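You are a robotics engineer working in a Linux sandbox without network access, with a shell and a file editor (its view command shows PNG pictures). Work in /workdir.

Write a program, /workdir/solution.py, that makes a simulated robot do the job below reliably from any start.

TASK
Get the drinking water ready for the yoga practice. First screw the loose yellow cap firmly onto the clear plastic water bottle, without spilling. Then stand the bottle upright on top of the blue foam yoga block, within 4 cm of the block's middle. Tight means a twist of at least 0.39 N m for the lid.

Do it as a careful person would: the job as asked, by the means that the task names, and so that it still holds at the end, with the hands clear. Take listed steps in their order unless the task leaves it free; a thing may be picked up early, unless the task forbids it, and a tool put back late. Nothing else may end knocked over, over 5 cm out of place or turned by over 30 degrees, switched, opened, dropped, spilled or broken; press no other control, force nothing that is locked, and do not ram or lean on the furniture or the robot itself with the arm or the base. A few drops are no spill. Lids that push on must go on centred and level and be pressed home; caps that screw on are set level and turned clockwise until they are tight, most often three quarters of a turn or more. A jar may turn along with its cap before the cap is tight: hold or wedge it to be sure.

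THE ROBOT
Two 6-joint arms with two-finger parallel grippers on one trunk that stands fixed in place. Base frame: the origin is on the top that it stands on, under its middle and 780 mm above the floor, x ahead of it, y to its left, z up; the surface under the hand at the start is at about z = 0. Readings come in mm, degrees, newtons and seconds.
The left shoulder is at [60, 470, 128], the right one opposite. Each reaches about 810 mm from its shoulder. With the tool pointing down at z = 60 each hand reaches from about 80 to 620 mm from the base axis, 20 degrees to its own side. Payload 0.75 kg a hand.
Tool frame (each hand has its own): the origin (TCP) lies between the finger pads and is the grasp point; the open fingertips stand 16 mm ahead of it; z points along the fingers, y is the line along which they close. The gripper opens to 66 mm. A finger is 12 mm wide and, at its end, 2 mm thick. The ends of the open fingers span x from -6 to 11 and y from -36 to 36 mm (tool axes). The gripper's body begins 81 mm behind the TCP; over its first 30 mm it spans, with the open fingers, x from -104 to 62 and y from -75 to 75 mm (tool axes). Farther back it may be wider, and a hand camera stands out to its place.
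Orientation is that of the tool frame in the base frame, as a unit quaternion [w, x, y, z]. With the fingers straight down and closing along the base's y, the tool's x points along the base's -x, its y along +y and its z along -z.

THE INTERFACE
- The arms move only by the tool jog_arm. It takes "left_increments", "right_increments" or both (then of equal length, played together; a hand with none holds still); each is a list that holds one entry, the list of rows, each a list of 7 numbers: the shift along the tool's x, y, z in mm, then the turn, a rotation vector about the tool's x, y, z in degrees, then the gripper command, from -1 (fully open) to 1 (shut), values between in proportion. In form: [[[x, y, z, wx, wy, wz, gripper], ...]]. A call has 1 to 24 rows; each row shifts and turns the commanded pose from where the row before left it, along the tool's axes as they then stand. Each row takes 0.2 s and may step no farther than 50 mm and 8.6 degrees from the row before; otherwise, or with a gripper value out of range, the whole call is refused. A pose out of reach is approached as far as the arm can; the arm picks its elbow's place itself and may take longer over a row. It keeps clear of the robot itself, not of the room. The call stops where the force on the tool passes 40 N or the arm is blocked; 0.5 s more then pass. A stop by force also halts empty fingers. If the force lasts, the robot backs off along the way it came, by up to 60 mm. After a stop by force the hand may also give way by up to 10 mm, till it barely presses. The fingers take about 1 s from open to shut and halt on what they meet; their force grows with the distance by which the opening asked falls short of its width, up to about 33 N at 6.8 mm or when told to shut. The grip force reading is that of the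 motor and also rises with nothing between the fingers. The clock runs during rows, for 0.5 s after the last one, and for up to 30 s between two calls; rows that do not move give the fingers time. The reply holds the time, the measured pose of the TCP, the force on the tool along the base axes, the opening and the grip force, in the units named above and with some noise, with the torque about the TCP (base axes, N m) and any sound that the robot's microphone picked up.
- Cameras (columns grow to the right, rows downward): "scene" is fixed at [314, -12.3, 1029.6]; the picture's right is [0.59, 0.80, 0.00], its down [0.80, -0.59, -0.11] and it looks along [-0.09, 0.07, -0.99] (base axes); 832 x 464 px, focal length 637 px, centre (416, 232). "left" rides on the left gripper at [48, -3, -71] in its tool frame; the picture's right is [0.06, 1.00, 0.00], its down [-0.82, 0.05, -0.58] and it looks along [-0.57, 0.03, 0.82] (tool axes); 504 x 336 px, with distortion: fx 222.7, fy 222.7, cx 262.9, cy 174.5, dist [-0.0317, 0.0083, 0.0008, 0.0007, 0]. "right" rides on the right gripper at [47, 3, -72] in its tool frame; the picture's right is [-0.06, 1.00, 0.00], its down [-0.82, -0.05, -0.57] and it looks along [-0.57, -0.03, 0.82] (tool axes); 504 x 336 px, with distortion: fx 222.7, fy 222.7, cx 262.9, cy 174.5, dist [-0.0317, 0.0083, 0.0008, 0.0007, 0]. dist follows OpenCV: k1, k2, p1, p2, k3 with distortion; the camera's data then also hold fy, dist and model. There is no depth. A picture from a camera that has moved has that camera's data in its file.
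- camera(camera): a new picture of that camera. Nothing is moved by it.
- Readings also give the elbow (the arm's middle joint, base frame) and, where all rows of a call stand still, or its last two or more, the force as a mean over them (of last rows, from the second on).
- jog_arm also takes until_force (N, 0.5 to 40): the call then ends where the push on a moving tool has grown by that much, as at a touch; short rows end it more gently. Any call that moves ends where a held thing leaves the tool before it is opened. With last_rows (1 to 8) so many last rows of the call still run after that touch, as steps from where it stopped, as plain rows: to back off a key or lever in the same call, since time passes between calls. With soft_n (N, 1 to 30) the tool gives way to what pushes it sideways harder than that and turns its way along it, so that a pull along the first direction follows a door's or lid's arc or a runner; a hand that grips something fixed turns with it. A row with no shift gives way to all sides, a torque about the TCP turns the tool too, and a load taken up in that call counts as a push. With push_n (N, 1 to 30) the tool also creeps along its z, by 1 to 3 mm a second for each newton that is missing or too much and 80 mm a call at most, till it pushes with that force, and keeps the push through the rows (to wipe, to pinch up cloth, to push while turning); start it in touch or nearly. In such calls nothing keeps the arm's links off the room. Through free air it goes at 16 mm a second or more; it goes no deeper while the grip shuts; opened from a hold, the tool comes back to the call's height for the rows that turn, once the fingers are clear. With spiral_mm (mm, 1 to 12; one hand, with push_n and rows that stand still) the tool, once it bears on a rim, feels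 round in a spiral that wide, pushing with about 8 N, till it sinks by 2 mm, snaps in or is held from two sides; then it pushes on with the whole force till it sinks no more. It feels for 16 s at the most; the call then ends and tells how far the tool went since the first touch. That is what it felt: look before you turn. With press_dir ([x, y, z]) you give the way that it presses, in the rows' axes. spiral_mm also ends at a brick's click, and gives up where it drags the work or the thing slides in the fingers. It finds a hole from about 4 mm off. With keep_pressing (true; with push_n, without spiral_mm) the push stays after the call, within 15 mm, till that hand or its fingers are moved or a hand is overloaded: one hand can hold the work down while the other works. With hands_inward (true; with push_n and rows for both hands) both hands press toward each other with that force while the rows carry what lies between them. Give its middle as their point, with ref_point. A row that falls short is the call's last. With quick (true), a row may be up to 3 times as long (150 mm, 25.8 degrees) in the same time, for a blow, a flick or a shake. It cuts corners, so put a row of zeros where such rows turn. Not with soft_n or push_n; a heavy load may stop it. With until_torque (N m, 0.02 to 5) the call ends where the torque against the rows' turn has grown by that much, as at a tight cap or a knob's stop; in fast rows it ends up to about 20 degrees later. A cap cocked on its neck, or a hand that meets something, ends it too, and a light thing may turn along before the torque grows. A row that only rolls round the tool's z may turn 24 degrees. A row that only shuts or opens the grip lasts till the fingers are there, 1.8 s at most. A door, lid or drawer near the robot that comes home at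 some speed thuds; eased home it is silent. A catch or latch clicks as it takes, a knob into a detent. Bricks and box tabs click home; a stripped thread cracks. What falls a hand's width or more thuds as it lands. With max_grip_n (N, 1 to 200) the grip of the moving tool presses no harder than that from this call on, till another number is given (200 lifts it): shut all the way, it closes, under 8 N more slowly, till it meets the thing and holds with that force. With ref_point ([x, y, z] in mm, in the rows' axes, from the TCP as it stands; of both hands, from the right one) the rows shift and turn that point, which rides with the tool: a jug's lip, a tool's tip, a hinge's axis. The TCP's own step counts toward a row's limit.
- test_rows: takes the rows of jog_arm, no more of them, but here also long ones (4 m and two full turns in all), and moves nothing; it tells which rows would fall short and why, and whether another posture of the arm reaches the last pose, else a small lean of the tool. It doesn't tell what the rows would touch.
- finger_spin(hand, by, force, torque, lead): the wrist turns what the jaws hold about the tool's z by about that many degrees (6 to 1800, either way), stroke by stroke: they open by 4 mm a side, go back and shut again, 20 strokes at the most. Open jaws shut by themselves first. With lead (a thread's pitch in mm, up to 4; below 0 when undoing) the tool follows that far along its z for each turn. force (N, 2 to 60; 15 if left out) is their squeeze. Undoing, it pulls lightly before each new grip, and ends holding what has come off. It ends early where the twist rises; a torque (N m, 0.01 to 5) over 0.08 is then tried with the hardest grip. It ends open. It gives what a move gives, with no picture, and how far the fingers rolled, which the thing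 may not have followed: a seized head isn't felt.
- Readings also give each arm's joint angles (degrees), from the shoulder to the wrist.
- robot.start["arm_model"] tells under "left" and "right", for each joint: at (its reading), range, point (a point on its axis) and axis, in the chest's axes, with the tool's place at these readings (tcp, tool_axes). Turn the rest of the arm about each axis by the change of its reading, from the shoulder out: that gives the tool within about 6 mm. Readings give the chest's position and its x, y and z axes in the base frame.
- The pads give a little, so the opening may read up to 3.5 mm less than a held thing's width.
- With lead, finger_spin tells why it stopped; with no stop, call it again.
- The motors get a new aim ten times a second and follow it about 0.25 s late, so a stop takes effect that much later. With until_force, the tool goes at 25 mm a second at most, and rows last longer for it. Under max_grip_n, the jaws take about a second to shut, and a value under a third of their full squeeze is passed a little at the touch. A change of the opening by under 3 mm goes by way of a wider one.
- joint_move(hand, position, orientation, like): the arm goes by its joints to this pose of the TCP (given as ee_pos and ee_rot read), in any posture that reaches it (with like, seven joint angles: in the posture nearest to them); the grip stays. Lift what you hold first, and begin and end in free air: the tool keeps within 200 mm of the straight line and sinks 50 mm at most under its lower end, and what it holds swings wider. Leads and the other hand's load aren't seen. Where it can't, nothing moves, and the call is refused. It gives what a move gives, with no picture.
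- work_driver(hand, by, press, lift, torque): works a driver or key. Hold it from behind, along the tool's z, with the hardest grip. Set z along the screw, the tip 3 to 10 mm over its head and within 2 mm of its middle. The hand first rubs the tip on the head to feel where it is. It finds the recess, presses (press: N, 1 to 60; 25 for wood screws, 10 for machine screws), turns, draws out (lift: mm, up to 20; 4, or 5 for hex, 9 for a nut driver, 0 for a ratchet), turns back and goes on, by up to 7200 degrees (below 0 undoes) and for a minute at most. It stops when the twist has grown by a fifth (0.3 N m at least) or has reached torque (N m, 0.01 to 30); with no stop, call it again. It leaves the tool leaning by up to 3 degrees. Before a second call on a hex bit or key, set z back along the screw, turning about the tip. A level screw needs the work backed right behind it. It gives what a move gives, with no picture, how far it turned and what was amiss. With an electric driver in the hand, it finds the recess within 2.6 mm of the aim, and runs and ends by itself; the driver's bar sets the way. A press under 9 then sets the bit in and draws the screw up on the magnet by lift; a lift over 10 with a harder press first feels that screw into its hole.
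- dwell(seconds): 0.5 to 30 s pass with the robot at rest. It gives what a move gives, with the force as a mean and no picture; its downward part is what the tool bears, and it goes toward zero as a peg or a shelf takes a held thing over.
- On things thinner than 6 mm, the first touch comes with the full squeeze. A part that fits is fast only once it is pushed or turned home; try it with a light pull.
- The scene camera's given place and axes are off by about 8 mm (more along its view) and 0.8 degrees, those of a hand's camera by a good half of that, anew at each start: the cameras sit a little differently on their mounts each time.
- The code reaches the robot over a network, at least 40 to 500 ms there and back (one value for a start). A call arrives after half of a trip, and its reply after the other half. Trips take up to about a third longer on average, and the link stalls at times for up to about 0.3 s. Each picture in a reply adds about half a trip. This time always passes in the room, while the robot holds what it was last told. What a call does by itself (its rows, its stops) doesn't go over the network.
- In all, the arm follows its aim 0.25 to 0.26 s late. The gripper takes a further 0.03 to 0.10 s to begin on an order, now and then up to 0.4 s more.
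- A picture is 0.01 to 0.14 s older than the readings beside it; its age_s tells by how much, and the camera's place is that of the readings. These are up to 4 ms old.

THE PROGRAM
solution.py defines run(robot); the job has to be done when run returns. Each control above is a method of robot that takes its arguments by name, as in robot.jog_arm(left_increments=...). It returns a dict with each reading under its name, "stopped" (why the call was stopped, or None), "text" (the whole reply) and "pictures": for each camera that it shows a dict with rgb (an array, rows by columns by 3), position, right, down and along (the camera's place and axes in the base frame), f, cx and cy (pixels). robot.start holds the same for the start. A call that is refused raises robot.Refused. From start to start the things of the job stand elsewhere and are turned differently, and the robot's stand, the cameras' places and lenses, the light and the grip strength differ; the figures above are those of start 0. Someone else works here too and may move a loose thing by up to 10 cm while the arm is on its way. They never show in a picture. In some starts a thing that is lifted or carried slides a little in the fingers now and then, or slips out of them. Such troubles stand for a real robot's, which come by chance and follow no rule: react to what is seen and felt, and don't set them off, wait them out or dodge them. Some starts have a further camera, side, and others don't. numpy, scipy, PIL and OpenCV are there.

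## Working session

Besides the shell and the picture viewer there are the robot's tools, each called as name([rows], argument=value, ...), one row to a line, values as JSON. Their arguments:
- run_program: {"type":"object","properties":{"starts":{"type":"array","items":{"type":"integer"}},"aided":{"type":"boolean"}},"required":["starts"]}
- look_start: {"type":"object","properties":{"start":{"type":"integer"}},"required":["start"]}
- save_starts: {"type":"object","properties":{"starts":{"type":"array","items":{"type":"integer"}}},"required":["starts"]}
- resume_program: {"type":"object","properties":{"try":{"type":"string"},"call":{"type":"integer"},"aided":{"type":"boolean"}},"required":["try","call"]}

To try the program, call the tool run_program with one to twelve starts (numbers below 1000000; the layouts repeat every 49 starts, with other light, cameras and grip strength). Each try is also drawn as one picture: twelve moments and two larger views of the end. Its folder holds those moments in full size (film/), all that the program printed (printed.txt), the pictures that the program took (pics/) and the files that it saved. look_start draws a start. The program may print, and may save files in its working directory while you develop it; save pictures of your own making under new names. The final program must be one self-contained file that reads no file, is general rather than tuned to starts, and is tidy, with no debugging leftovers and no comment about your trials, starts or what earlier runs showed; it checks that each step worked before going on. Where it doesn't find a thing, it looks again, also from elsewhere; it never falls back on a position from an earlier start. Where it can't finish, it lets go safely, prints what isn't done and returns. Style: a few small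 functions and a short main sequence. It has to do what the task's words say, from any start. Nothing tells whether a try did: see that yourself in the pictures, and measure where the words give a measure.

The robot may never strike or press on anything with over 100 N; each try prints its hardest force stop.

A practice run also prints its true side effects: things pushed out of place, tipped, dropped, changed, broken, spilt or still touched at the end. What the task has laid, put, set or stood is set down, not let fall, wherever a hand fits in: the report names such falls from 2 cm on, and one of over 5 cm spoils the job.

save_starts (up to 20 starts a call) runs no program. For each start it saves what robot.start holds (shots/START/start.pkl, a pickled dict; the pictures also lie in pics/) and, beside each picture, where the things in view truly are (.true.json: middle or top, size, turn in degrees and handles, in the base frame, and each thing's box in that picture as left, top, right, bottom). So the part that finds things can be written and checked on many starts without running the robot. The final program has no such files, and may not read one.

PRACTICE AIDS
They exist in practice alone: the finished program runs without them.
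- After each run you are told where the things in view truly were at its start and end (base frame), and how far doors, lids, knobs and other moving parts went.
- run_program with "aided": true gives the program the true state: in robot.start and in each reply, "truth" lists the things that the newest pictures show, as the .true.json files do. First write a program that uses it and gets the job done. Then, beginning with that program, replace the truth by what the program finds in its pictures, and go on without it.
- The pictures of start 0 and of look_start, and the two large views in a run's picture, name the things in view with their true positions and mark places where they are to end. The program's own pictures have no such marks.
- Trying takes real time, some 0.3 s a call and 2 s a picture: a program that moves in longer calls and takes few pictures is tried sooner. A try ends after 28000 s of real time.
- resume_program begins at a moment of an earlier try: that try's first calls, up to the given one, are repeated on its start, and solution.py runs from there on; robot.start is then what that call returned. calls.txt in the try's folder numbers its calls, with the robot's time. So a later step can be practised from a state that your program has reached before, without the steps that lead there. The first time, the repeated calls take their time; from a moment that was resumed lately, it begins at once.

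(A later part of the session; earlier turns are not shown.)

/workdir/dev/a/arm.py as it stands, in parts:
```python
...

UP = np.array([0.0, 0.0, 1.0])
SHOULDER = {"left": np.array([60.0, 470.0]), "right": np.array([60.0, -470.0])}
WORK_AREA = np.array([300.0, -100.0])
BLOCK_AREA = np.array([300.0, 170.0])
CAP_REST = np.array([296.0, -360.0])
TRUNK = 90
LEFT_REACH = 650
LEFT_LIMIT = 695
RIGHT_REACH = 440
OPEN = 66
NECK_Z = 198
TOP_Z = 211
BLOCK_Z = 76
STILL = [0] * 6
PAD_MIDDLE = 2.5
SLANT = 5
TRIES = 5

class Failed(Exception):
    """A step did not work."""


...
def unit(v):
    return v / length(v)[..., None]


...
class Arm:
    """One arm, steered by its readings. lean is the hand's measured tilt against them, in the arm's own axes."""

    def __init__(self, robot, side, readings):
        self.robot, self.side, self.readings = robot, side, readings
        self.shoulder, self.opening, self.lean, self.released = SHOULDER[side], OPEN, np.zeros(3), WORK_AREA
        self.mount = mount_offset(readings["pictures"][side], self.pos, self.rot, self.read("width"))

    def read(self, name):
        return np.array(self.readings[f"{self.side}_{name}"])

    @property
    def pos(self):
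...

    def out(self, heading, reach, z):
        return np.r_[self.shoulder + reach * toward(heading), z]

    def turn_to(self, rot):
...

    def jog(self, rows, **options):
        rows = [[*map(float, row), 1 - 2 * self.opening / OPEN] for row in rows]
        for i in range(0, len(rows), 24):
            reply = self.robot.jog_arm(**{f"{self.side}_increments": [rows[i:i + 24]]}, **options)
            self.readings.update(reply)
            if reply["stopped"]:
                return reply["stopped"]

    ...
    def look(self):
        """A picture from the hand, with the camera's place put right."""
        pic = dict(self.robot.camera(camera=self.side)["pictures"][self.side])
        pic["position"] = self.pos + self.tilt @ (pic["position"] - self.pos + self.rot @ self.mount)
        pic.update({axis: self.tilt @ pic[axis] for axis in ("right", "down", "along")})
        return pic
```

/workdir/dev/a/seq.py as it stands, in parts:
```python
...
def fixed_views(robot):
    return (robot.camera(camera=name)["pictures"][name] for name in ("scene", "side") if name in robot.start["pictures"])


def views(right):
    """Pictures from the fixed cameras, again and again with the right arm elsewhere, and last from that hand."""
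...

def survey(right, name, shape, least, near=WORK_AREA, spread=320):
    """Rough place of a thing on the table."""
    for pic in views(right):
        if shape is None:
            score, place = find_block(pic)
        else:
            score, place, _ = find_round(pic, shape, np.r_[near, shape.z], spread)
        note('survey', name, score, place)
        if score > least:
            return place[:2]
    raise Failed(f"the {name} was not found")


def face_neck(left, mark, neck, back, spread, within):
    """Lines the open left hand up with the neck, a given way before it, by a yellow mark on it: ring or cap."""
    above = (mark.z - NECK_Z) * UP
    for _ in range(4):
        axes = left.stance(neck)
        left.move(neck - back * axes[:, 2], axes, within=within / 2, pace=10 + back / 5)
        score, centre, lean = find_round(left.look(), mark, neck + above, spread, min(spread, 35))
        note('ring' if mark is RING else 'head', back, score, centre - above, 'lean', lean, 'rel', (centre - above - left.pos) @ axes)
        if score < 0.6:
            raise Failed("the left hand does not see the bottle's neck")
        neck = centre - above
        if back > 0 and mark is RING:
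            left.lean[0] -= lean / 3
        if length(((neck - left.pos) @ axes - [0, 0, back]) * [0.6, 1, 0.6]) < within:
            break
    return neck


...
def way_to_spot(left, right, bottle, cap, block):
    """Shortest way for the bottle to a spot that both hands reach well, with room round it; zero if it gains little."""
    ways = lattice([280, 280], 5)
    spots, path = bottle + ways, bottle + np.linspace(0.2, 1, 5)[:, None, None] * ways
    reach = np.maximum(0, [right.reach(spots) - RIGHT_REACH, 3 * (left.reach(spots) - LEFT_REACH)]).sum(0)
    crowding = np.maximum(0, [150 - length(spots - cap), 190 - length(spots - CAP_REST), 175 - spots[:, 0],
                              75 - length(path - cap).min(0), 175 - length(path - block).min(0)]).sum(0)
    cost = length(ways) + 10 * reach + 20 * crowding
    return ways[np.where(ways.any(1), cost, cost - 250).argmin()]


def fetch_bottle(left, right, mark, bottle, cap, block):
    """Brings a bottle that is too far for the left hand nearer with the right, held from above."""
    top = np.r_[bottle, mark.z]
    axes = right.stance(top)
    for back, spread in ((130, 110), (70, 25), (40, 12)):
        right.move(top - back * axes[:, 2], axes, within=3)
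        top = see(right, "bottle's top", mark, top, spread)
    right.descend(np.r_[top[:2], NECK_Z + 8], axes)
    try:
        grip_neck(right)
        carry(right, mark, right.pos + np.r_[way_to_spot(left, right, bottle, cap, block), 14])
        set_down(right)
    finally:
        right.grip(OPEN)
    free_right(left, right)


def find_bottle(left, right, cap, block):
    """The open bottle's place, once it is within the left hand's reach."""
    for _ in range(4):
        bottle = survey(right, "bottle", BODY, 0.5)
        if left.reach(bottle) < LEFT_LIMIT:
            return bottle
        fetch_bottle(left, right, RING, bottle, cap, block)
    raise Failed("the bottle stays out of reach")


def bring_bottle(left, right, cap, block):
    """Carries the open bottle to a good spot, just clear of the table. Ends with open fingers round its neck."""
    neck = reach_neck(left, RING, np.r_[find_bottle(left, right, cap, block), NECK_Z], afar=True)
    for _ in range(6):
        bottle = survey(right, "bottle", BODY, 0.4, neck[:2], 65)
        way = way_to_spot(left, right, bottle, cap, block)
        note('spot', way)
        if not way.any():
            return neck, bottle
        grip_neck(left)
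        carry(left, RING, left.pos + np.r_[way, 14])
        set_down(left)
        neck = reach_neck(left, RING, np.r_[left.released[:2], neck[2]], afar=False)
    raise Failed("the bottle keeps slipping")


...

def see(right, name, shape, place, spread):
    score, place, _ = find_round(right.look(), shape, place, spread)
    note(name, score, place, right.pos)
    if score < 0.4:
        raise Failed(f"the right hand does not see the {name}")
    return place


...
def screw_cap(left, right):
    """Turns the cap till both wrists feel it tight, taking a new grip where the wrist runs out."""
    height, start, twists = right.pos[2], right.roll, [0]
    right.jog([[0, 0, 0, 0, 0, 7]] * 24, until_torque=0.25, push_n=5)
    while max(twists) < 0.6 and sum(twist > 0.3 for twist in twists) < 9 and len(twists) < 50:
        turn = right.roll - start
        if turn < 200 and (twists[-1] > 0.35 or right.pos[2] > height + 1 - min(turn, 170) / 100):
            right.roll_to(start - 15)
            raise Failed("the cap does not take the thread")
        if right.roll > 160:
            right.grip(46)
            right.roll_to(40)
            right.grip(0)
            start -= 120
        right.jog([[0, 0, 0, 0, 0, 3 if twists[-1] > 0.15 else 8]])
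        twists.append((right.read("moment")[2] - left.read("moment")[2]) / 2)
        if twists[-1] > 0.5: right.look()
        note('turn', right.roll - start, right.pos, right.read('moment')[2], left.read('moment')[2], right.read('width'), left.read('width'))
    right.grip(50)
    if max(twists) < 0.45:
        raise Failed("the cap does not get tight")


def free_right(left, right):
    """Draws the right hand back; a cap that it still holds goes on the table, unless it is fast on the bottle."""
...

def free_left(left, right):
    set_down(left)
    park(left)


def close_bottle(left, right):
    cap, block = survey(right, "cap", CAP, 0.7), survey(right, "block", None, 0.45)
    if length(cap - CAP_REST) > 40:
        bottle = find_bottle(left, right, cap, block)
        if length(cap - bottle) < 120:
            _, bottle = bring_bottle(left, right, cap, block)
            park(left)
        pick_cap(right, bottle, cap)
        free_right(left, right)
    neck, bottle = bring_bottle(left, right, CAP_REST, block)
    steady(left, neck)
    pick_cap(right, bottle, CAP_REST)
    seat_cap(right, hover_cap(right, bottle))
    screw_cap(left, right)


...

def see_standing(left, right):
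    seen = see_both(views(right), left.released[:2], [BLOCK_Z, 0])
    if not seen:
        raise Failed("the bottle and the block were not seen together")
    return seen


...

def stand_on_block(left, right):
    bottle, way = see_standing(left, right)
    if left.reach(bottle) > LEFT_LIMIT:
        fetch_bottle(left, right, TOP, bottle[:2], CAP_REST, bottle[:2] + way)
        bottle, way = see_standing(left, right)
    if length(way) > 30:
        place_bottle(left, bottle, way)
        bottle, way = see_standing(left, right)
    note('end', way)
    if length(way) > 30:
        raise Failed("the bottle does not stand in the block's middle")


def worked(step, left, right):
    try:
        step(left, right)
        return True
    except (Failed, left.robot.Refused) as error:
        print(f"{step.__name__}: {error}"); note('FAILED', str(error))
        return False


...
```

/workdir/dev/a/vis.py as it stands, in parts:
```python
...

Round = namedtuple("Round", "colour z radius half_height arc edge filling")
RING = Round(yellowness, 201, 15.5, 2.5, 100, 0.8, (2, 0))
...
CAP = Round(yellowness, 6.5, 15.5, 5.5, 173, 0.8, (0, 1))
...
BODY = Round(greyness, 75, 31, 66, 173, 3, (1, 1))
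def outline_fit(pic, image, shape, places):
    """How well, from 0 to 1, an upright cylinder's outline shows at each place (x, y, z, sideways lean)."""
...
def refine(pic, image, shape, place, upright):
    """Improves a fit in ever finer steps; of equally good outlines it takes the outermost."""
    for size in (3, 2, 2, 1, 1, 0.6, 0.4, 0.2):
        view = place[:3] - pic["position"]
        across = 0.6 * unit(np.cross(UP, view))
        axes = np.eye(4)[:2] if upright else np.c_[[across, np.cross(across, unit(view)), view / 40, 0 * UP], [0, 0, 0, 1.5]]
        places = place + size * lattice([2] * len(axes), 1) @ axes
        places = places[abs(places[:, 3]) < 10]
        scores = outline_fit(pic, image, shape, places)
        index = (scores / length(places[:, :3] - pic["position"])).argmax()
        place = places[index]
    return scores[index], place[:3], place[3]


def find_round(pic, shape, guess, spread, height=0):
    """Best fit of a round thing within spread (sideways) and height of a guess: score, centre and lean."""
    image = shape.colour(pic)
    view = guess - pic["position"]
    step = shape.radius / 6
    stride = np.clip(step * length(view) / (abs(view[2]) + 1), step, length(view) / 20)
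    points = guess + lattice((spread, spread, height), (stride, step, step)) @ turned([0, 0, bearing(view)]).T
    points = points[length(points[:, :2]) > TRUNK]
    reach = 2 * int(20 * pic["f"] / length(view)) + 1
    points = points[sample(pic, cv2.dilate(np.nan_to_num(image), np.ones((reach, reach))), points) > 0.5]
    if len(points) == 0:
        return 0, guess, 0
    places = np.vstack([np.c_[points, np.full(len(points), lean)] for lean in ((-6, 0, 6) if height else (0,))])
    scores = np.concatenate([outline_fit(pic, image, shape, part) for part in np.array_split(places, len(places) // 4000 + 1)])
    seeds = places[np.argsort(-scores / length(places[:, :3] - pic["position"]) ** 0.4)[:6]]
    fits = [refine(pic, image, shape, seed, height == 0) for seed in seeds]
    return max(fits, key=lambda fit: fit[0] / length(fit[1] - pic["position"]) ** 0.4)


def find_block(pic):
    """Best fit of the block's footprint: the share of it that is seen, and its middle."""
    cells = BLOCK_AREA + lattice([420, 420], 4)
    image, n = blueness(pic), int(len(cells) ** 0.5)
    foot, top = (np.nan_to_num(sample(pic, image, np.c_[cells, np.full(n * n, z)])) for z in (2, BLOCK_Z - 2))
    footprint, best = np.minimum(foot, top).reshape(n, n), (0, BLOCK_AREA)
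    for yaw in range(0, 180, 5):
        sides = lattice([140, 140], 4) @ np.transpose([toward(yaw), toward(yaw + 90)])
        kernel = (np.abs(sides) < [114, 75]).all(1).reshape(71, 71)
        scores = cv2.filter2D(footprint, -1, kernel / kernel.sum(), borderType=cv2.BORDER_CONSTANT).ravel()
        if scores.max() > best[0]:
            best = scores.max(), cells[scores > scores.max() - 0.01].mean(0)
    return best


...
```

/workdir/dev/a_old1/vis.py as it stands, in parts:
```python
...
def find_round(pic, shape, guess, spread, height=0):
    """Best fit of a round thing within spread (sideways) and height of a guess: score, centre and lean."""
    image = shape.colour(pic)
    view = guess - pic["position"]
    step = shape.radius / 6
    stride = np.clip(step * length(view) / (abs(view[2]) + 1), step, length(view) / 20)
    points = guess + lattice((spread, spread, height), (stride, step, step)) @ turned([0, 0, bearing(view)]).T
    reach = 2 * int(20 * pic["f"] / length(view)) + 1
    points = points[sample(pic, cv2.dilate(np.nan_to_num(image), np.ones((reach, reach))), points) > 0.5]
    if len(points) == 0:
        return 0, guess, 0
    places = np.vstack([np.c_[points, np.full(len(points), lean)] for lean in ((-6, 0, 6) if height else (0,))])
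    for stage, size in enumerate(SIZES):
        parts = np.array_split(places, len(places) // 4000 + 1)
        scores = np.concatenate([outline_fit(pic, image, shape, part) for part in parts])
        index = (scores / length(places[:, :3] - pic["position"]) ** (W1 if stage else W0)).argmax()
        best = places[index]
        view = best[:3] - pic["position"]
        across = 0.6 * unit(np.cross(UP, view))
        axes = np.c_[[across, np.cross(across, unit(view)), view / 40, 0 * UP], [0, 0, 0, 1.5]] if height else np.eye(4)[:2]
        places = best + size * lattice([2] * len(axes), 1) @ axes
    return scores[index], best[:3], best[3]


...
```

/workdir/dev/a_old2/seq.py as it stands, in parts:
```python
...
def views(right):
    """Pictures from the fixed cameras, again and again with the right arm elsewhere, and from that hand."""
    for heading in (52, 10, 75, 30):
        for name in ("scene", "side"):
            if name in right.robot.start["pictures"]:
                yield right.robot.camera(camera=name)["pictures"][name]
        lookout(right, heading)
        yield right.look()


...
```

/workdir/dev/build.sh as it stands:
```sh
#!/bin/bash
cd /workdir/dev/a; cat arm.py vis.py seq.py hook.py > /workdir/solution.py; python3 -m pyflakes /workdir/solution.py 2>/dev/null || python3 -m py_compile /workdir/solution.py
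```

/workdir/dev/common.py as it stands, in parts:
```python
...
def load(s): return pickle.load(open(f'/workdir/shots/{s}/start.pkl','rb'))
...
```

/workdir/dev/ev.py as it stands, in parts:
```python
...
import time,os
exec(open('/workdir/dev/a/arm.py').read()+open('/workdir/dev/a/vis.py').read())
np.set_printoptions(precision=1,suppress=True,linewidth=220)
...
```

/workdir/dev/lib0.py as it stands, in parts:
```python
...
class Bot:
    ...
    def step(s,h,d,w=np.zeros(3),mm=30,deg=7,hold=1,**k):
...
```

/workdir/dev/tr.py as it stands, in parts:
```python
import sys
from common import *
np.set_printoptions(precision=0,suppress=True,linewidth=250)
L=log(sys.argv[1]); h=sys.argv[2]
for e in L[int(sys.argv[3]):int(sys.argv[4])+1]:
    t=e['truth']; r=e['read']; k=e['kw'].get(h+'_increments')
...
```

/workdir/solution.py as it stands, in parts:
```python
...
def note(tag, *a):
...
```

run_program(starts=[267953,813751,989281,261250,680599,54472,164570,118805,389953,910731,258650,399353], aided=true)

```text
start 267953: the program ran to its end; ended at 254 s after 255 calls; force stops 0; side effects: none; picture: runs/037_start267953/film.png
truly, at the start (base frame, mm): water bottle middle [187.0, -36.0, 107.0], turned -150.0 degrees; foam yoga block middle [346.0, 141.0, 38.0], turned 166.0 degrees; lid middle [230.0, -200.0, 7.0], turned -90.0 degrees
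truly, at the end (base frame, mm): water bottle middle [345.0, 132.0, 183.0], turned -130.0 degrees; foam yoga block middle [346.0, 141.0, 38.0], turned 166.0 degrees; lid middle [345.0, 132.0, 286.0], turned -68.0 degrees; hand towel middle [491.0, 520.0, 3.0]

start 813751: the program ran to its end; ended at 362 s after 285 calls; force stops 0; side effects: none; picture: runs/037_start813751/film.png
truly, at the start (base frame, mm): water bottle middle [269.0, -6.0, 107.0], turned -155.0 degrees; foam yoga block middle [177.0, 223.0, 38.0], turned 171.0 degrees; lid middle [280.0, -150.0, 7.0], turned -90.0 degrees
truly, at the end (base frame, mm): water bottle middle [184.0, 210.0, 183.0], turned 162.0 degrees; foam yoga block middle [177.0, 223.0, 38.0], turned 171.0 degrees; lid middle [184.0, 210.0, 286.0], turned -126.0 degrees; hand towel middle [541.0, 570.0, 3.0]

start 989281: the program ran to its end; ended at 366 s after 312 calls; force stops 0; side effects: none; picture: runs/037_start989281/film.png
truly, at the start (base frame, mm): water bottle middle [163.0, -142.0, 107.0], turned -162.0 degrees; foam yoga block middle [359.0, 126.0, 38.0], turned 166.0 degrees; lid middle [230.0, -250.0, 7.0], turned -90.0 degrees; hand towel middle [491.0, 470.0, 3.0]; cork yoga block middle [420.0, -650.0, 38.0], turned -2.0 degrees; flaxseed eye pillow middle [226.0, -625.0, 12.0]
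truly, at the end (base frame, mm): water bottle middle [361.0, 121.0, 183.0], turned -135.0 degrees; foam yoga block middle [359.0, 126.0, 38.0], turned 166.0 degrees; hand towel middle [491.0, 470.0, 3.0]; lid middle [361.0, 121.0, 286.0], turned -64.0 degrees

start 261250: the program ran to its end; ended at 351 s after 332 calls; force stops 0; side effects: none; picture: runs/037_start261250/film.png
truly, at the start (base frame, mm): water bottle middle [444.0, -63.0, 107.0], turned 31.0 degrees; foam yoga block middle [254.0, 169.0, 38.0], turned 27.0 degrees; lid middle [280.0, -200.0, 7.0], turned -90.0 degrees
truly, at the end (base frame, mm): water bottle middle [248.0, 186.0, 183.0], turned 1.0 degrees; foam yoga block middle [254.0, 169.0, 38.0], turned 27.0 degrees; lid middle [248.0, 186.0, 286.0], turned -98.0 degrees; hand towel middle [541.0, 520.0, 3.0]

start 680599: the program ran to its end; ended at 332 s after 309 calls; force stops 1, the hardest at 40 N; side effects: none; picture: runs/037_start680599/film.png
truly, at the start (base frame, mm): water bottle middle [369.0, -266.0, 107.0], turned 135.0 degrees; foam yoga block middle [345.0, 32.0, 38.0], turned -137.0 degrees; lid middle [280.0, -250.0, 7.0], turned -90.0 degrees; hand towel middle [541.0, 470.0, 3.0]; flaxseed eye pillow middle [276.0, -625.0, 12.0]
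truly, at the end (base frame, mm): water bottle middle [341.0, 32.0, 183.0], turned -179.0 degrees; foam yoga block middle [345.0, 32.0, 38.0], turned -137.0 degrees; lid middle [341.0, 32.0, 286.0], turned -76.0 degrees; hand towel middle [541.0, 470.0, 3.0]

start 54472: the program ran to its end; ended at 390 s after 322 calls; force stops 0; side effects: none; picture: runs/037_start54472/film.png
truly, at the start (base frame, mm): water bottle middle [380.0, 23.0, 107.0], turned -74.0 degrees; foam yoga block middle [111.0, 199.0, 38.0], turned 27.0 degrees; lid middle [230.0, -150.0, 7.0], turned -90.0 degrees; left prop table drawer middle [272.0, 138.0, -117.0], slid to 0.0 (shut 0.0, open 705.0)
truly, at the end (base frame, mm): water bottle middle [120.0, 209.0, 183.0], turned -149.0 degrees; foam yoga block middle [111.0, 199.0, 38.0], turned 27.0 degrees; hand towel middle [491.0, 570.0, 3.0]; lid middle [120.0, 209.0, 286.0], turned -144.0 degrees
truly, parts that move: left prop table drawer slides from 0 (shut) to 705 (open) mm: 0 at the start, 0 to 0 on the way, 0 at the end

start 164570: the program ran to its end; ended at 286 s after 301 calls; force stops 0; side effects: none; picture: runs/037_start164570/film.png
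truly, at the start (base frame, mm): water bottle middle [339.0, -1.0, 107.0], turned 46.0 degrees; foam yoga block middle [172.0, 232.0, 38.0], turned -28.0 degrees; lid middle [280.0, -200.0, 7.0], turned -90.0 degrees
truly, at the end (base frame, mm): water bottle middle [168.0, 226.0, 183.0], turned -5.0 degrees; foam yoga block middle [172.0, 232.0, 38.0], turned -28.0 degrees; lid middle [168.0, 226.0, 286.0], turned -122.0 degrees; hand towel middle [541.0, 520.0, 3.0]

start 118805: the program ran to its end; ended at 325 s after 332 calls; force stops 0; side effects: none; picture: runs/037_start118805/film.png
truly, at the start (base frame, mm): water bottle middle [469.0, 17.0, 107.0], turned 85.0 degrees; foam yoga block middle [232.0, 261.0, 38.0], turned -82.0 degrees; lid middle [280.0, -150.0, 7.0], turned -90.0 degrees
truly, at the end (base frame, mm): water bottle middle [232.0, 265.0, 183.0], turned 45.0 degrees; foam yoga block middle [232.0, 261.0, 38.0], turned -82.0 degrees; lid middle [232.0, 265.0, 286.0], turned -104.0 degrees; hand towel middle [541.0, 570.0, 3.0]

start 389953: the program ran to its end; ended at 351 s after 354 calls; force stops 0; side effects: none; picture: runs/037_start389953/film.png
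truly, at the start (base frame, mm): water bottle middle [374.0, -52.0, 107.0], turned -5.0 degrees; foam yoga block middle [191.0, 95.0, 38.0], turned 165.0 degrees; lid middle [280.0, -200.0, 7.0], turned -90.0 degrees
truly, at the end (base frame, mm): water bottle middle [200.0, 92.0, 183.0], turned -35.0 degrees; foam yoga block middle [191.0, 95.0, 38.0], turned 165.0 degrees; lid middle [200.0, 92.0, 286.0], turned -111.0 degrees; hand towel middle [541.0, 520.0, 3.0]

start 910731: the program ran to its end; ended at 405 s after 349 calls; force stops 0; side effects: none; picture: runs/037_start910731/film.png
truly, at the start (base frame, mm): water bottle middle [386.0, -212.0, 107.0], turned 35.0 degrees; foam yoga block middle [447.0, 173.0, 38.0], turned -6.0 degrees; lid middle [280.0, -200.0, 7.0], turned -90.0 degrees; hand towel middle [541.0, 520.0, 3.0]
truly, at the end (base frame, mm): water bottle middle [442.0, 171.0, 183.0], turned 98.0 degrees; foam yoga block middle [447.0, 173.0, 38.0], turned -6.0 degrees; lid middle [442.0, 171.0, 286.0], turned -48.0 degrees; hand towel middle [541.0, 520.0, 3.0]

start 258650: the program ran to its end; ended at 398 s after 341 calls; force stops 0; side effects: none; picture: runs/037_start258650/film.png
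truly, at the start (base frame, mm): water bottle middle [339.0, -1.0, 107.0], turned 46.0 degrees; foam yoga block middle [172.0, 232.0, 38.0], turned -28.0 degrees; lid middle [280.0, -200.0, 7.0], turned -90.0 degrees
truly, at the end (base frame, mm): water bottle middle [164.0, 231.0, 183.0], turned -5.0 degrees; foam yoga block middle [172.0, 232.0, 38.0], turned -28.0 degrees; lid middle [164.0, 231.0, 286.0], turned -119.0 degrees; hand towel middle [541.0, 520.0, 3.0]

start 399353: the program ran to its end; ended at 379 s after 297 calls; force stops 1, the hardest at 44 N; side effects: none; picture: runs/037_start399353/film.png
truly, at the start (base frame, mm): water bottle middle [224.0, -5.0, 107.0], turned -99.0 degrees; foam yoga block middle [270.0, 208.0, 38.0], turned -149.0 degrees; lid middle [280.0, -200.0, 7.0], turned -90.0 degrees
truly, at the end (base frame, mm): water bottle middle [284.0, 210.0, 183.0], turned -108.0 degrees; foam yoga block middle [270.0, 208.0, 38.0], turned -149.0 degrees; lid middle [284.0, 210.0, 286.0], turned -104.0 degrees; hand towel middle [541.0, 520.0, 3.0]
```

```bash
cd /workdir/dev; export OMP_NUM_THREADS=1; python3 summ.py 037; grep -h '^   !' /workdir/runs/037_*/notes.txt | grep -iv 'torque\|twist' | cut -c1-200 | head -20; cat /workdir/runs/037_*/printed.txt | cut -c1-200 | head
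```

```text
037_start54472 off 13 z 183 cap 103 maxtilt 8 twist 0.67@263 free 0.06 n6 | ring 0.91 head 0.91 cap 0.51 neck 0.93 ht 0.59 views 6,6 held 3 slides 4 end [-8. -6.] 323 
037_start118805 off 4 z 183 cap 103 maxtilt 3 twist 0.60@260 free -0.08 n4 | ring 0.85 head 0.86 cap 0.47 neck 0.70 ht 0.67 views 6,6 held 4 slides 4 end [-3. -4.] 333 
037_start164570 off 7 z 183 cap 103 maxtilt 5 twist 0.66@268 free 0.03 n6 | ring 0.87 head 0.89 cap 0.75 neck 0.95 ht 0.52 views 6,6 held 4 slides 6 end [ 2. 10.] 302 
037_start258650 off 8 z 183 cap 103 maxtilt 3 twist 0.61@266 free 0.01 n7 | ring 0.91 head 0.86 cap 0.57 neck 0.77 ht 0.70 views 7,6 held 4 slides 3 end [7. 3.] 342 
037_start261250 off 18 z 183 cap 103 maxtilt 6 twist 0.61@260 free 0.00 n4 | ring 0.83 head 0.86 cap 0.65 neck 0.87 ht 0.37 views 7,11 held 5 slides 4 end [  9. -14.] 333 
037_start267953 off 9 z 183 cap 103 maxtilt 2 twist 0.60@263 free 0.04 n5 | ring 0.88 head 0.84 cap 0.82 neck 0.95 ht 0.79 views 7,10 held 3 slides 5 end [ 2. 11.] 256 
037_start389953 off 9 z 183 cap 103 maxtilt 3 twist 0.66@266 free 0.05 n6 | ring 0.83 head 0.89 cap 0.65 neck 0.96 ht 0.66 views 7,6 held 4 slides 4 SLIP[(86, 'l'), (114, 'l')] end [-14.   3.] 355 
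037_start399353 off 14 z 183 cap 103 maxtilt 3 twist 0.60@264 free 0.05 n5 | ring 0.83 head 0.86 cap 0.80 neck 0.83 ht 0.67 views 6,6 held 3 slides 4 end [-11.   3.] 298 
037_start680599 off 4 z 183 cap 103 maxtilt 2 twist 0.64@263 free 0.05 n7 | ring 0.77 head 0.83 cap 0.70 neck 0.94 ht 0.71 views 6,6 held 2 slides 6 SLIP[(154, 'r')] end [0. 5.] 310 
037_start813751 off 15 z 183 cap 103 maxtilt 4 twist 0.62@263 free 0.01 n5 | ring 0.91 head 0.83 cap 0.71 neck 1.00 ht 0.74 views 6,6 held 1 slides 5 SLIP[(117, 'r')] end [-7. 17.] 286 
037_start910731 off 5 z 183 cap 103 maxtilt 4 twist 0.53@272 free 0.07 n9 | ring 0.90 head 0.87 cap 0.59 neck 0.73 ht 0.62 views 6,10 held 3 slides 5 end [6. 2.] 350 
037_start989281 off 5 z 183 cap 103 maxtilt 2 twist 0.61@265 free -0.03 n5 | ring 0.82 head 0.86 cap 0.61 neck 0.98 ht 0.71 views 6,6 held 4 slides 5 end [-1.  4.] 313 
   ! 236 jog_arm {'right hand out of reach, approached as far as the arm can': "row 1 (row 1: the arm can't take that pose from this posture; short by 0.0 mm and 4.0 degrees)"}
   ! 39 jog_arm stopped in row 1 (right hand): the force on the tool passed its limit at 44 N (the readings are from after the stop); the commanded pose is now the measured one
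   ! 154 jog_arm stopped in row 1 (right hand): the force on the tool passed its limit at 40 N (the readings are from after the stop); the commanded pose is now the measured one
   ! 202 jog_arm {'right hand out of reach, approached as far as the arm can': "row 1 (row 1: the arm can't take that pose from this posture; short by 0.0 mm and 3.0 degrees)"}
   ! 183 jog_arm {'left hand out of reach, approached as far as the arm can': "row 1 (row 1: the arm can't take that pose from this posture; short by 0.0 mm and 6.0 degrees)"}
```

```bash
cd /workdir/dev; export OMP_NUM_THREADS=1; grep -n -B6 -A4 'passed its limit' /workdir/runs/037_start399353/notes.txt /workdir/runs/037_start680599/notes.txt -h | cut -c1-220; python3 tr.py 037_start399353 right 33 43; python3 tr.py 037_start680599 right 148 158
```

```text
5-16 cap 0.80 [ 272.7 -195.9    6.5] [ 267.6 -190.3   60.4] | B [224  -5 107] 0/-99 C [ 280 -200    7] 0/-90
6-16 lean [-4.1  0.3  0. ] | B [224  -5 107] 0/-99 C [ 280 -200    7] 0/-90
7-22 cap 0.93 [ 276.3 -198.4    6.5] [ 274.1 -199.    41.5] | B [224  -5 107] 0/-99 C [ 280 -200    7] 0/-90
8-27 touch [ 276.9 -201.9   19.3] [-2.6 -2.8  7.3] | B [224  -5 107] 0/-99 C [ 280 -200    7] 0/-90
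9-30 capgrip [ 275.1 -198.4   40.4] 30.60 | B [224  -5 107] 0/-99 C [ 277 -197   28] 0/-90
10-37 laid [ 295.3 -359.3   19.3] | B [224  -5 107] 0/-99 C [ 297 -360    8] 1/-126
11:   ! 39 jog_arm stopped in row 1 (right hand): the force on the tool passed its limit at 44 N (the readings are from after the stop); the commanded pose is now the measured one
12-41 free [ 0.4 10.7 12.1] | B [224  -5 107] 0/-99 C [ 296 -361    7] 0/-125
13-47 survey bottle 0.80 [215.9  -1.1  75. ] | B [224  -5 107] 0/-99 C [ 296 -361    7] 0/-125
14-49 ring 126.26 0.85 [218.4  -8.2 205.1] lean 1.80 rel [-11.   -1.3 137.6] | B [224  -5 107] 0/-99 C [ 296 -361    7] 0/-125
15-51 ring 70 0.83 [218.6  -5.8 202.7] lean 3.30 rel [ 3.8  0.9 68.8] | B [224  -5 107] 0/-99 C [ 296 -361    7] 0/-125
--
45-137 steady [205.7 -82.4 162.4] 51.00 [-1.8  4.7 12.2] | B [213 -81 107] 0/169 C [ 290 -365    7] 0/-120
46-141 cap 0.93 [ 291.2 -361.5    6.5] [ 294.1 -361.2  172.8] | B [214 -82 107] 0/169 C [ 290 -365    7] 0/-120
47-143 cap 0.81 [ 290.6 -361.2    6.5] [ 291.8 -360.5   63.2] | B [214 -82 107] 0/169 C [ 290 -365    7] 0/-120
48-143 lean [4.7 1.6 0. ] | B [214 -82 107] 0/169 C [ 290 -365    7] 0/-120
49-148 cap 0.70 [ 290.5 -360.9    6.5] [ 291.6 -364.6   41.2] | B [214 -82 107] 0/169 C [ 290 -365    7] 0/-120
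50-153 touch [ 291.3 -362.9   17. ] [ 1.3  1.  11.2] | B [214 -82 107] 0/169 C [ 290 -365    7] 0/-120
51:   ! 154 jog_arm stopped in row 1 (right hand): the force on the tool passed its limit at 40 N (the readings are from after the stop); the commanded pose is now the measured one
52-157 capgrip [ 290.6 -361.5   39.9] 30.70 | B [214 -82 107] 0/169 C [ 289 -362   30] 1/-122
53-161 neck 0.94 [212.9 -73.3 201. ] [194.8 -75.3 281.2] | B [214 -82 107] 0/169 C [196 -81 272] 9/174
54-165 pair 0.89 [ 2.3 -1.1  9.9] [  2.4   2.  -55.5] | B [214 -82 107] 0/169 C [206 -85 257] 9/175
55-169 pair 0.96 [ 2.6 -1.4 10. ] [  1.5   2.3 -45.4] | B [214 -82 107] 0/169 C [207 -86 246] 9/175
33 [-0. -1.  7.] [ 298. -361.   37.] w 30.2 F [2. 1. 7.] B [224.  -5. 107.] 0 C [ 299. -362.   26.] 0 
34 [ 0. -2.  7.] [ 296. -360.   30.] w 30.2 F [3. 0. 7.] B [224.  -5. 107.] 0 C [ 297. -361.   19.] 1 
35 [-1.  0.  7.] [ 295. -360.   23.] w 30.2 F [2. 1. 6.] B [224.  -5. 107.] 0 C [ 296. -361.   13.] 1 
36 [-1.  1.  4.] [ 295. -359.   19.] w 30.2 F [1. 1. 6.] B [224.  -5. 107.] 0 C [ 297. -360.    9.] 1 
37 right [ 295. -359.   19.] w 30.2 F [1. 1. 6.] B [224.  -5. 107.] 0 C [ 297. -360.    8.] 1 
38 [0. 0. 0.] [ 292. -359.   18.] w 44.0 F [-9. -1. 17.] B [224.  -5. 107.] 0 C [ 296. -361.    7.] 0 
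39 [0. 0. 0.] [ 286. -358.   19.] w 58.6 F [-0.  1.  2.] B [224.  -5. 107.] 0 C [ 296. -361.    7.] 0 {'stopped': 'stopped in row 1 (right hand): the force on the tool passed its limit at 44 N
40 [0. 0. 0.] [ 285. -358.   19.] w 64.9 F [-6. -1.  5.] B [224.  -5. 107.] 0 C [ 296. -361.    7.] 0 
41 right [ 285. -358.   19.] w 64.9 F [-6. -1.  5.] B [224.  -5. 107.] 0 C [ 296. -361.    7.] 0 
42 [0. 0. 0.] [ 285. -358.   19.] w 64.8 F [-5. -0.  4.] B [224.  -5. 107.] 0 C [ 296. -361.    7.] 0 
43 [  17.  -20. -279.] [ 284. -360.  297.] w 65.8 F [ -8.  -4. -10.] B [224.  -5. 107.] 0 C [ 296. -361.    7.] 0 
148 right [ 292. -365.   41.] w 49.8 F [2. 0. 8.] B [214. -82. 107.] 0 C [ 290. -365.    7.] 0 
149 [ 2. -0.  7.] [ 292. -364.   33.] w 49.8 F [ 1. -0.  7.] B [214. -82. 107.] 0 C [ 290. -365.    7.] 0 
150 [ 1. -0.  7.] [ 291. -364.   25.] w 49.8 F [2. 1. 6.] B [214. -82. 107.] 0 C [ 290. -365.    7.] 0 
151 [0. 0. 0.] [ 291. -363.   18.] w 49.8 F [3. 1. 8.] B [214. -82. 107.] 0 C [ 290. -365.    7.] 0 
152 [0. 0. 0.] [ 291. -363.   17.] w 49.8 F [0. 1. 6.] B [214. -82. 107.] 0 C [ 290. -365.    7.] 0 
153 [0. 0. 0.] [ 291. -363.   17.] w 49.9 F [ 1.  1. 11.] B [214. -82. 107.] 0 C [ 290. -365.    7.] 0 
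154 [0. 0. 0.] [ 286. -364.   17.] w 34.5 F [-13.  -5.  14.] B [214. -82. 107.] 0 C [ 286. -365.    7.] 0 {'stopped': 'stopped in row 1 (right hand): the force on the tool passed its limit at 40 N
155 [0. 0. 0.] [ 287. -364.   17.] w 30.7 F [-1. -0.  1.] B [214. -82. 107.] 0 C [ 286. -365.    7.] 0 
156 [  0.   5. -23.] [ 287. -364.   32.] w 30.7 F [  0.  -1. -12.] B [214. -82. 107.] 0 C [ 285. -365.   22.] 0 
157 [ 1.  4. -8.] [ 291. -362.   40.] w 30.7 F [  0.  -1. -12.] B [214. -82. 107.] 0 C [ 289. -362.   30.] 1 
158 [0. 0. 0.] [ 292. -360.   42.] w 30.7 F [ 3.  0. -8.] B [214. -82. 107.] 0 C [ 291. -361.   32.] 4 
```

```bash
cd /workdir/dev; grep ' turn ' /workdir/runs/037_start910731/notes.txt | cut -c1-150; grep -ho 'passed its limit at [0-9]* N' /workdir/runs/03[0-7]_*/notes.txt | sort | uniq -c; python3 - <<'E'
import glob,pickle,numpy as np
R=[]
for path in sorted(glob.glob('/workdir/runs/03[4-7]_*')):
    try: L=pickle.load(open(path+'/log.pkl','rb'))
    except Exception: continue
    T=[a for e in L for t,a in e.get('notes',[]) if t=='turn']
    if not T: continue
    r=np.array([a[2] for a in T]); l=np.array([-a[3] for a in T])
    R.append((r[:3].mean(), r.max(), l[:3].mean(), l.max()))
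R=np.array(R); np.set_printoptions(precision=2,suppress=True,linewidth=200)
print(len(R)); print('right free',np.percentile(R[:,0],[0,10,50,90,100])); print('right max',np.percentile(R[:,1],[0,10,50,90,100])); print('right rise',np.percentile(R[:,1]-R[:,0],[0,10,50,90,100]))
print('left free',np.percentile(R[:,2],[0,10,50,90,100])); print('left rise',np.percentile(R[:,3]-R[:,2],[0,10,50,90,100]))
E
```

```text
182 turn 175.40 [238.8 -59.6 215.6] 0.05 -0.08 30.10 52.20 | B [233 -59 107] 0/63 C [233 -59 211] 0/-1
183 turn 183.50 [239.  -59.9 215.3] 0.11 -0.07 30.70 52.20 | B [233 -59 107] 0/63 C [233 -59 211] 0/-9
184 turn 191.30 [239.1 -59.9 215.3] 0.07 0.01 30.70 52.20 | B [233 -59 107] 0/63 C [233 -59 211] 0/-17
185 turn 199.40 [239.2 -60.2 215.2] 0.05 -0.05 30.70 52.20 | B [233 -59 107] 0/63 C [233 -59 211] 0/-25
186 turn 207.10 [239.3 -60.4 215. ] 0.07 -0.02 30.70 52.20 | B [233 -59 107] 0/64 C [233 -59 211] 0/-33
187 turn 215.30 [239.4 -61.1 214.7] 0.09 -0.08 30.80 52.20 | B [233 -59 107] 0/64 C [233 -59 211] 0/-41
188 turn 223.40 [239.5 -61.3 214.5] 0.10 -0.07 30.80 52.20 | B [233 -59 107] 0/64 C [233 -59 210] 0/-50
189 turn 231.40 [239.6 -61.6 214.4] 0.11 -0.05 30.80 52.20 | B [233 -59 107] 0/64 C [233 -59 210] 0/-58
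190 turn 239.30 [239.6 -61.8 214.3] 0.10 0.01 30.80 52.20 | B [233 -59 107] 0/64 C [234 -59 210] 0/-66
191 turn 246.50 [239.4 -62.  214.2] 0.31 -0.17 30.90 52.20 | B [233 -59 107] 0/64 C [234 -59 210] 0/-73
192 turn 249.20 [239.3 -62.  214.2] 0.39 -0.23 30.80 52.20 | B [233 -59 107] 0/64 C [233 -59 210] 0/-76
193 turn 251.90 [239.3 -62.  214. ] 0.49 -0.28 30.80 52.20 | B [233 -59 107] 0/64 C [234 -59 210] 0/-79
194 turn 254.80 [238.9 -62.  213.8] 0.52 -0.36 30.80 52.20 | B [233 -59 107] 0/64 C [233 -59 210] 0/-81
195 turn 257.80 [238.8 -62.  213.5] 0.56 -0.38 30.90 52.20 | B [233 -59 107] 0/64 C [233 -59 210] 0/-82
196 turn 260.70 [238.6 -61.9 213. ] 0.46 -0.41 30.80 52.20 | B [233 -59 107] 0/64 C [233 -59 210] 0/-82
197 turn 264.30 [238.3 -61.6 212.7] 0.35 -0.35 30.40 52.20 | B [233 -59 107] 0/64 C [233 -59 210] 0/-82
198 turn 267.10 [238.1 -61.5 212.5] 0.35 -0.34 30.20 52.20 | B [233 -59 107] 0/64 C [233 -58 210] 0/-82
199 turn 270.00 [237.5 -61.1 212.7] 0.52 -0.37 29.80 52.20 | B [233 -59 107] 0/63 C [233 -59 210] 0/-82
201 turn 272.20 [237.3 -61.  212.6] 0.63 -0.42 29.80 52.20 | B [233 -59 107] 0/63 C [233 -59 210] 0/-83
     12 passed its limit at 40 N
      1 passed its limit at 44 N
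34
right free [0.01 0.04 0.06 0.09 0.1 ]
right max [0.63 0.66 0.71 0.77 0.8 ]
right rise [0.55 0.59 0.65 0.72 0.75]
left free [-0.14 -0.05  0.01  0.09  0.13]
left rise [0.35 0.39 0.51 0.6  0.67]
```

```bash
cd /workdir/dev; export OMP_NUM_THREADS=1; python3 - <<'E'
import glob,pickle,numpy as np
np.set_printoptions(precision=2,suppress=True,linewidth=200)
for path in sorted(glob.glob('/workdir/runs/02[5-9]_*')+glob.glob('/workdir/runs/03[0-7]_*')):
    try: L=pickle.load(open(path+'/log.pkl','rb'))
    except Exception: continue
    T=[(a,e) for e in L for t,a in e.get('notes',[]) if t=='turn']
    if len(T)<5: continue
    r=np.array([a[2] for a,e in T]); l=np.array([-a[3] for a,e in T]); m=(r+l)/2
    if m.max()<0.58:
        y=np.array([e['truth']['lid']['yaw']-e['truth']['water bottle']['yaw'] for a,e in T]); y=np.unwrap(y,period=360)
        k=np.argmax(m>0.15)
        print(path[14:],'max %.2f rmax %.2f rfree %.2f grip %.0f/%.0f'%(m.max(),r.max(),r[:3].mean(),T[0][1]['read']['right_finger_force'],T[0][1]['read']['left_finger_force']),'past',y[k]-y[-1],'first %.2f'%m[k], m[k:])
E
```

```text
025_start19 max 0.56 rmax 0.64 rfree 0.07 grip 32/32 past 10.0 first 0.21 [0.21 0.33 0.38 0.51 0.56 0.48 0.44 0.41 0.36 0.44]
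026_start38 max 0.57 rmax 0.66 rfree 0.00 grip 33/31 past 10.0 first 0.37 [0.37 0.41 0.44 0.47 0.53 0.54 0.54 0.57 0.53]
031_start23 max 0.47 rmax 0.60 rfree 0.07 grip 33/31 past 10.0 first 0.26 [0.26 0.35 0.35 0.47 0.45 0.46 0.39 0.4  0.31 0.43]
034_start33 max 0.57 rmax 0.66 rfree 0.05 grip 33/32 past 11.0 first 0.24 [0.24 0.29 0.36 0.44 0.5  0.39 0.35 0.42 0.47 0.57 0.57]
034_start71 max 0.49 rmax 0.63 rfree 0.06 grip 33/32 past 10.0 first 0.27 [0.27 0.34 0.38 0.42 0.46 0.49 0.49 0.47 0.44 0.43]
036_start988330 max 0.53 rmax 0.66 rfree 0.05 grip 32/32 past 9.0 first 0.24 [0.24 0.3  0.36 0.44 0.48 0.42 0.36 0.29 0.36 0.43 0.53]
037_start910731 max 0.53 rmax 0.63 rfree 0.08 grip 34/32 past 9.0 first 0.24 [0.24 0.31 0.39 0.44 0.47 0.43 0.35 0.34 0.45 0.53]
```

```bash
cd /workdir/dev; cp -r a a_old5; python3 - <<'E'
import re
def sub(s,a,b,n=1):
    assert s.count(a)>=1,(a,s.count(a))
    if n: assert s.count(a)==n,(a,s.count(a))
    return s.replace(a,b)

p='a/arm.py'; s=open(p).read()
i,j=s.index('UP = np.array'),s.index('\n\nclass Failed')
s=s[:i]+'''UP = np.array([0.0, 0.0, 1.0])
STILL = [0] * 6
SHOULDER = {"left": np.array([60.0, 470.0]), "right": np.array([60.0, -470.0])}
WORK_AREA = np.array([300.0, -100.0])  # middle of the search for bottle and cap
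BLOCK_AREA = np.array([300.0, 170.0])  # middle of the search for the block
CAP_REST = np.array([296.0, -360.0])  # where the cap waits while the bottle is moved
TRUNK = 90  # radius that the robot's trunk takes up
LEFT_REACH, LEFT_LIMIT = 650, 695  # easy and utmost reach of the level left hand
RIGHT_REACH = 440  # easy reach of the right hand over the bottle
OPEN = 66  # full opening of a gripper
PAD_MIDDLE = 2.5  # middle of the finger pads along the tool's x
NECK_Z, TOP_Z, BLOCK_Z = 198, 211, 76  # heights of the bottle's neck, the cap on it and the block's top
SLANT = 5  # tilt of the cap while it feels for the neck
TIGHT, FIRM = 0.39, 0.6  # least and aimed twist of the cap, in N m
TRIES = 5
'''+s[j:]
s=sub(s,'''    """One arm, steered by its readings. lean is the hand's measured tilt against them, in the arm's own axes."""''',
'''    """One arm, steered by its readings.

    lean is the hand's measured tilt against them, in the arm's own axes; released is where it last let the bottle go.
    """''')
s=sub(s,'''    def out(self, heading, reach, z):
''','''    def out(self, heading, reach, z):
        """The place at a heading and a reach from the shoulder."""
''')
s=sub(s,'''    def jog(self, rows, **options):
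''','''    def jog(self, rows, **options):
        """Plays rows with the present opening. Gives the reason where they were stopped."""
''')
open(p,'w').write(s)

p='a/vis.py'; s=open(p).read()
s=sub(s,'''Round = namedtuple(''','''# An upright cylinder to look for: its colour measure, height and size, the arc of its outline that shows,
# the width of its edge, and how much a fit counts with a plain and with a coloured middle.
Round = namedtuple(''')
s=sub(s,'''        axes = np.eye(4)[:2] if upright else np.c_[[across, np.cross(across, unit(view)), view / 40, 0 * UP], [0, 0, 0, 1.5]]
''','''        free = np.c_[[across, np.cross(across, unit(view)), view / 40, 0 * UP], [0, 0, 0, 1.5]]
        axes = np.eye(4)[:2] if upright else free
''')
s=sub(s,'''    scores = np.concatenate([outline_fit(pic, image, shape, part) for part in np.array_split(places, len(places) // 4000 + 1)])
''','''    parts = np.array_split(places, len(places) // 4000 + 1)
    scores = np.concatenate([outline_fit(pic, image, shape, part) for part in parts])
''')
s=sub(s,'''def find_block(pic):''','''def on_table(shape, near=WORK_AREA, spread=320):
    """A finder for a round thing that stands on the table."""
    return lambda pic: find_round(pic, shape, np.r_[near, shape.z], spread)[:2]


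def find_block(pic):''')
open(p,'w').write(s)

p='a/seq.py'; s=open(p).read()
i,j=s.index('def survey('),s.index('def face_neck')
s=s[:i]+'''def survey(right, name, find, least):
    """Rough place of a thing, from the first view in which it scores enough."""
    for pic in views(right):
        score, place = find(pic)
        note('survey', name, score, place)
        if score > least:
            return place[:2]
    raise Failed(f"the {name} was not found")


'''+s[j:]
s=sub(s,'survey(right, "bottle", BODY, 0.5)','survey(right, "bottle", on_table(BODY), 0.5)')
s=sub(s,'survey(right, "bottle", BODY, 0.4, neck[:2], 65)','survey(right, "bottle", on_table(BODY, neck[:2], 65), 0.4)')
s=sub(s,'survey(right, "cap", CAP, 0.7), survey(right, "block", None, 0.45)','survey(right, "cap", on_table(CAP), 0.7), survey(right, "block", find_block, 0.45)')
s=sub(s,'''    return (robot.camera(camera=name)["pictures"][name] for name in ("scene", "side") if name in robot.start["pictures"])
''','''    for name in ("scene", "side"):
        if name in robot.start["pictures"]:
            yield robot.camera(camera=name)["pictures"][name]
''')
s=sub(s,'free_right(left, right)','free_right(right)',3)
s=sub(s,'free_left(left, right)','free_left(left)')
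s=sub(s,'fetch_bottle(left, right, mark, bottle, cap, block):\n    """Brings','fetch_bottle(left, right, mark, bottle, cap, block):\n    """Brings')
s=sub(s,'while max(twists) < 0.6 and','while max(twists) < FIRM and')
s=sub(s,'if max(twists) < 0.45:','if max(twists) < TIGHT:')
s=sub(s,'''def close_bottle(left, right):
''','''def close_bottle(left, right):
    """Clears the cap out of the way, brings the bottle between the hands, and screws the cap on."""
''')
s=sub(s,'''def stand_on_block(left, right):
''','''def stand_on_block(left, right):
    """Stands the closed bottle on the block, and checks it there with the hands clear."""
''')
s=sub(s,'''def see(right, name, shape, place, spread):
''','''def see(right, name, shape, place, spread):
    """Close place of a thing, from the right hand's camera."""
''')
s=s.replace('see_standing(left, right):\n    seen','see_standing(left, right):\n    """What see_both gives for the bottle as it stands free, on the block or on the table."""\n    seen')
i=s.index('def worked(')
s=s[:i]+'''def worked(step, *arms, tries=1):
    """Runs a step till it works, so many times at most."""
    for _ in range(tries):
        try:
            step(*arms)
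            return True
        except (Failed, arms[0].robot.Refused) as error:
            print(f"{step.__name__}: {error}")
            note('FAILED', str(error))
    return False


def attempt(step, left, right):
    """Runs a step and frees both hands; where it fails, begins it anew."""
    for _ in range(TRIES):
        done = worked(step, left, right)
        worked(free_right, right, tries=3)
        worked(free_left, left, tries=3)
        if done:
            return True
    return False


def run(robot):
    readings = dict(robot.start)
    left, right = Arm(robot, "left", readings), Arm(robot, "right", readings)
    ready = worked(lookout, right, tries=3) and worked(swing_level, left, tries=3)
    if not (ready and attempt(close_bottle, left, right)):
        print("Not done: the cap is not on tight, and the bottle is not on the block.")
    elif not attempt(stand_on_block, left, right):
        print("Not done: the closed bottle does not stand in the middle of the block.")
    else:
        print("Done: the cap is tight and the bottle stands on the block.")
'''
open(p,'w').write(s)
E
cat > strip.py <<'E'
import re
src=''.join(open(f'/workdir/dev/a/{n}.py').read() for n in('arm','vis','seq'))
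out=[l for l in src.splitlines() if not re.match(r"\s*((arm|right)\.look\(\); )?note\(",l) and 'if twists[-1] > 0.5: right.look()' not in l]
open('/workdir/solution.py','w').write('\n'.join(out)+'\n')
E
python3 strip.py; cd /workdir; grep -n "note\|LEFT\b" solution.py; awk 'length>120{print FILENAME":"FNR": "length}' solution.py; python3 -m pyflakes solution.py; python3 -m py_compile solution.py; wc -l solution.py; grep -n '^ *[a-z]*\.look()' solution.py
```

```text
solution.py:419: 121
756 solution.py
python3.13: No module named pyflakes
```

```bash
cd /workdir/dev; sed -n 419p ../solution.py; python3 - <<'E'
p='a/seq.py'; s=open(p).read()
a='''    """Shortest way for the bottle to a spot that both hands reach well, with room round it; zero if it gains little."""'''
b='''    """Shortest way for the bottle to a spot with room round it that both hands reach well; zero for a small gain."""'''
assert a in s
open(p,'w').write(s.replace(a,b))
E
./build.sh; cat t23.py | head -30
```

```text
    """Lowers the bottle, if it is still held, till it stands, and lets go, sinking to get clear of the neck's flange."""
import sys,glob,pickle,numpy as np
for path in sorted([r for i in sys.argv[1].split(',') for r in glob.glob(f'/workdir/runs/{i}_*')]):
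    try: L=pickle.load(open(path+'/log.pkl','rb'))
    except: continue
    for k in ('water bottle','lid','foam yoga block'):
        last=None
        for e in L:
            t=e['truth'].get(k)
            if not t or t['n']!=e['n']: continue
            c=np.array(t['centre']); far=all(np.linalg.norm((c-e['read'][h+'_ee_pos'])[:2])>45 or e['read'][h+'_width']>60 for h in('left','right'))
            if last is not None and far and last[1] and np.linalg.norm((c-last[0])[:2])>15: print(path.split('/')[-1],k,last[2],e['n'],last[0],c)
            last=c,far,e['n']
```

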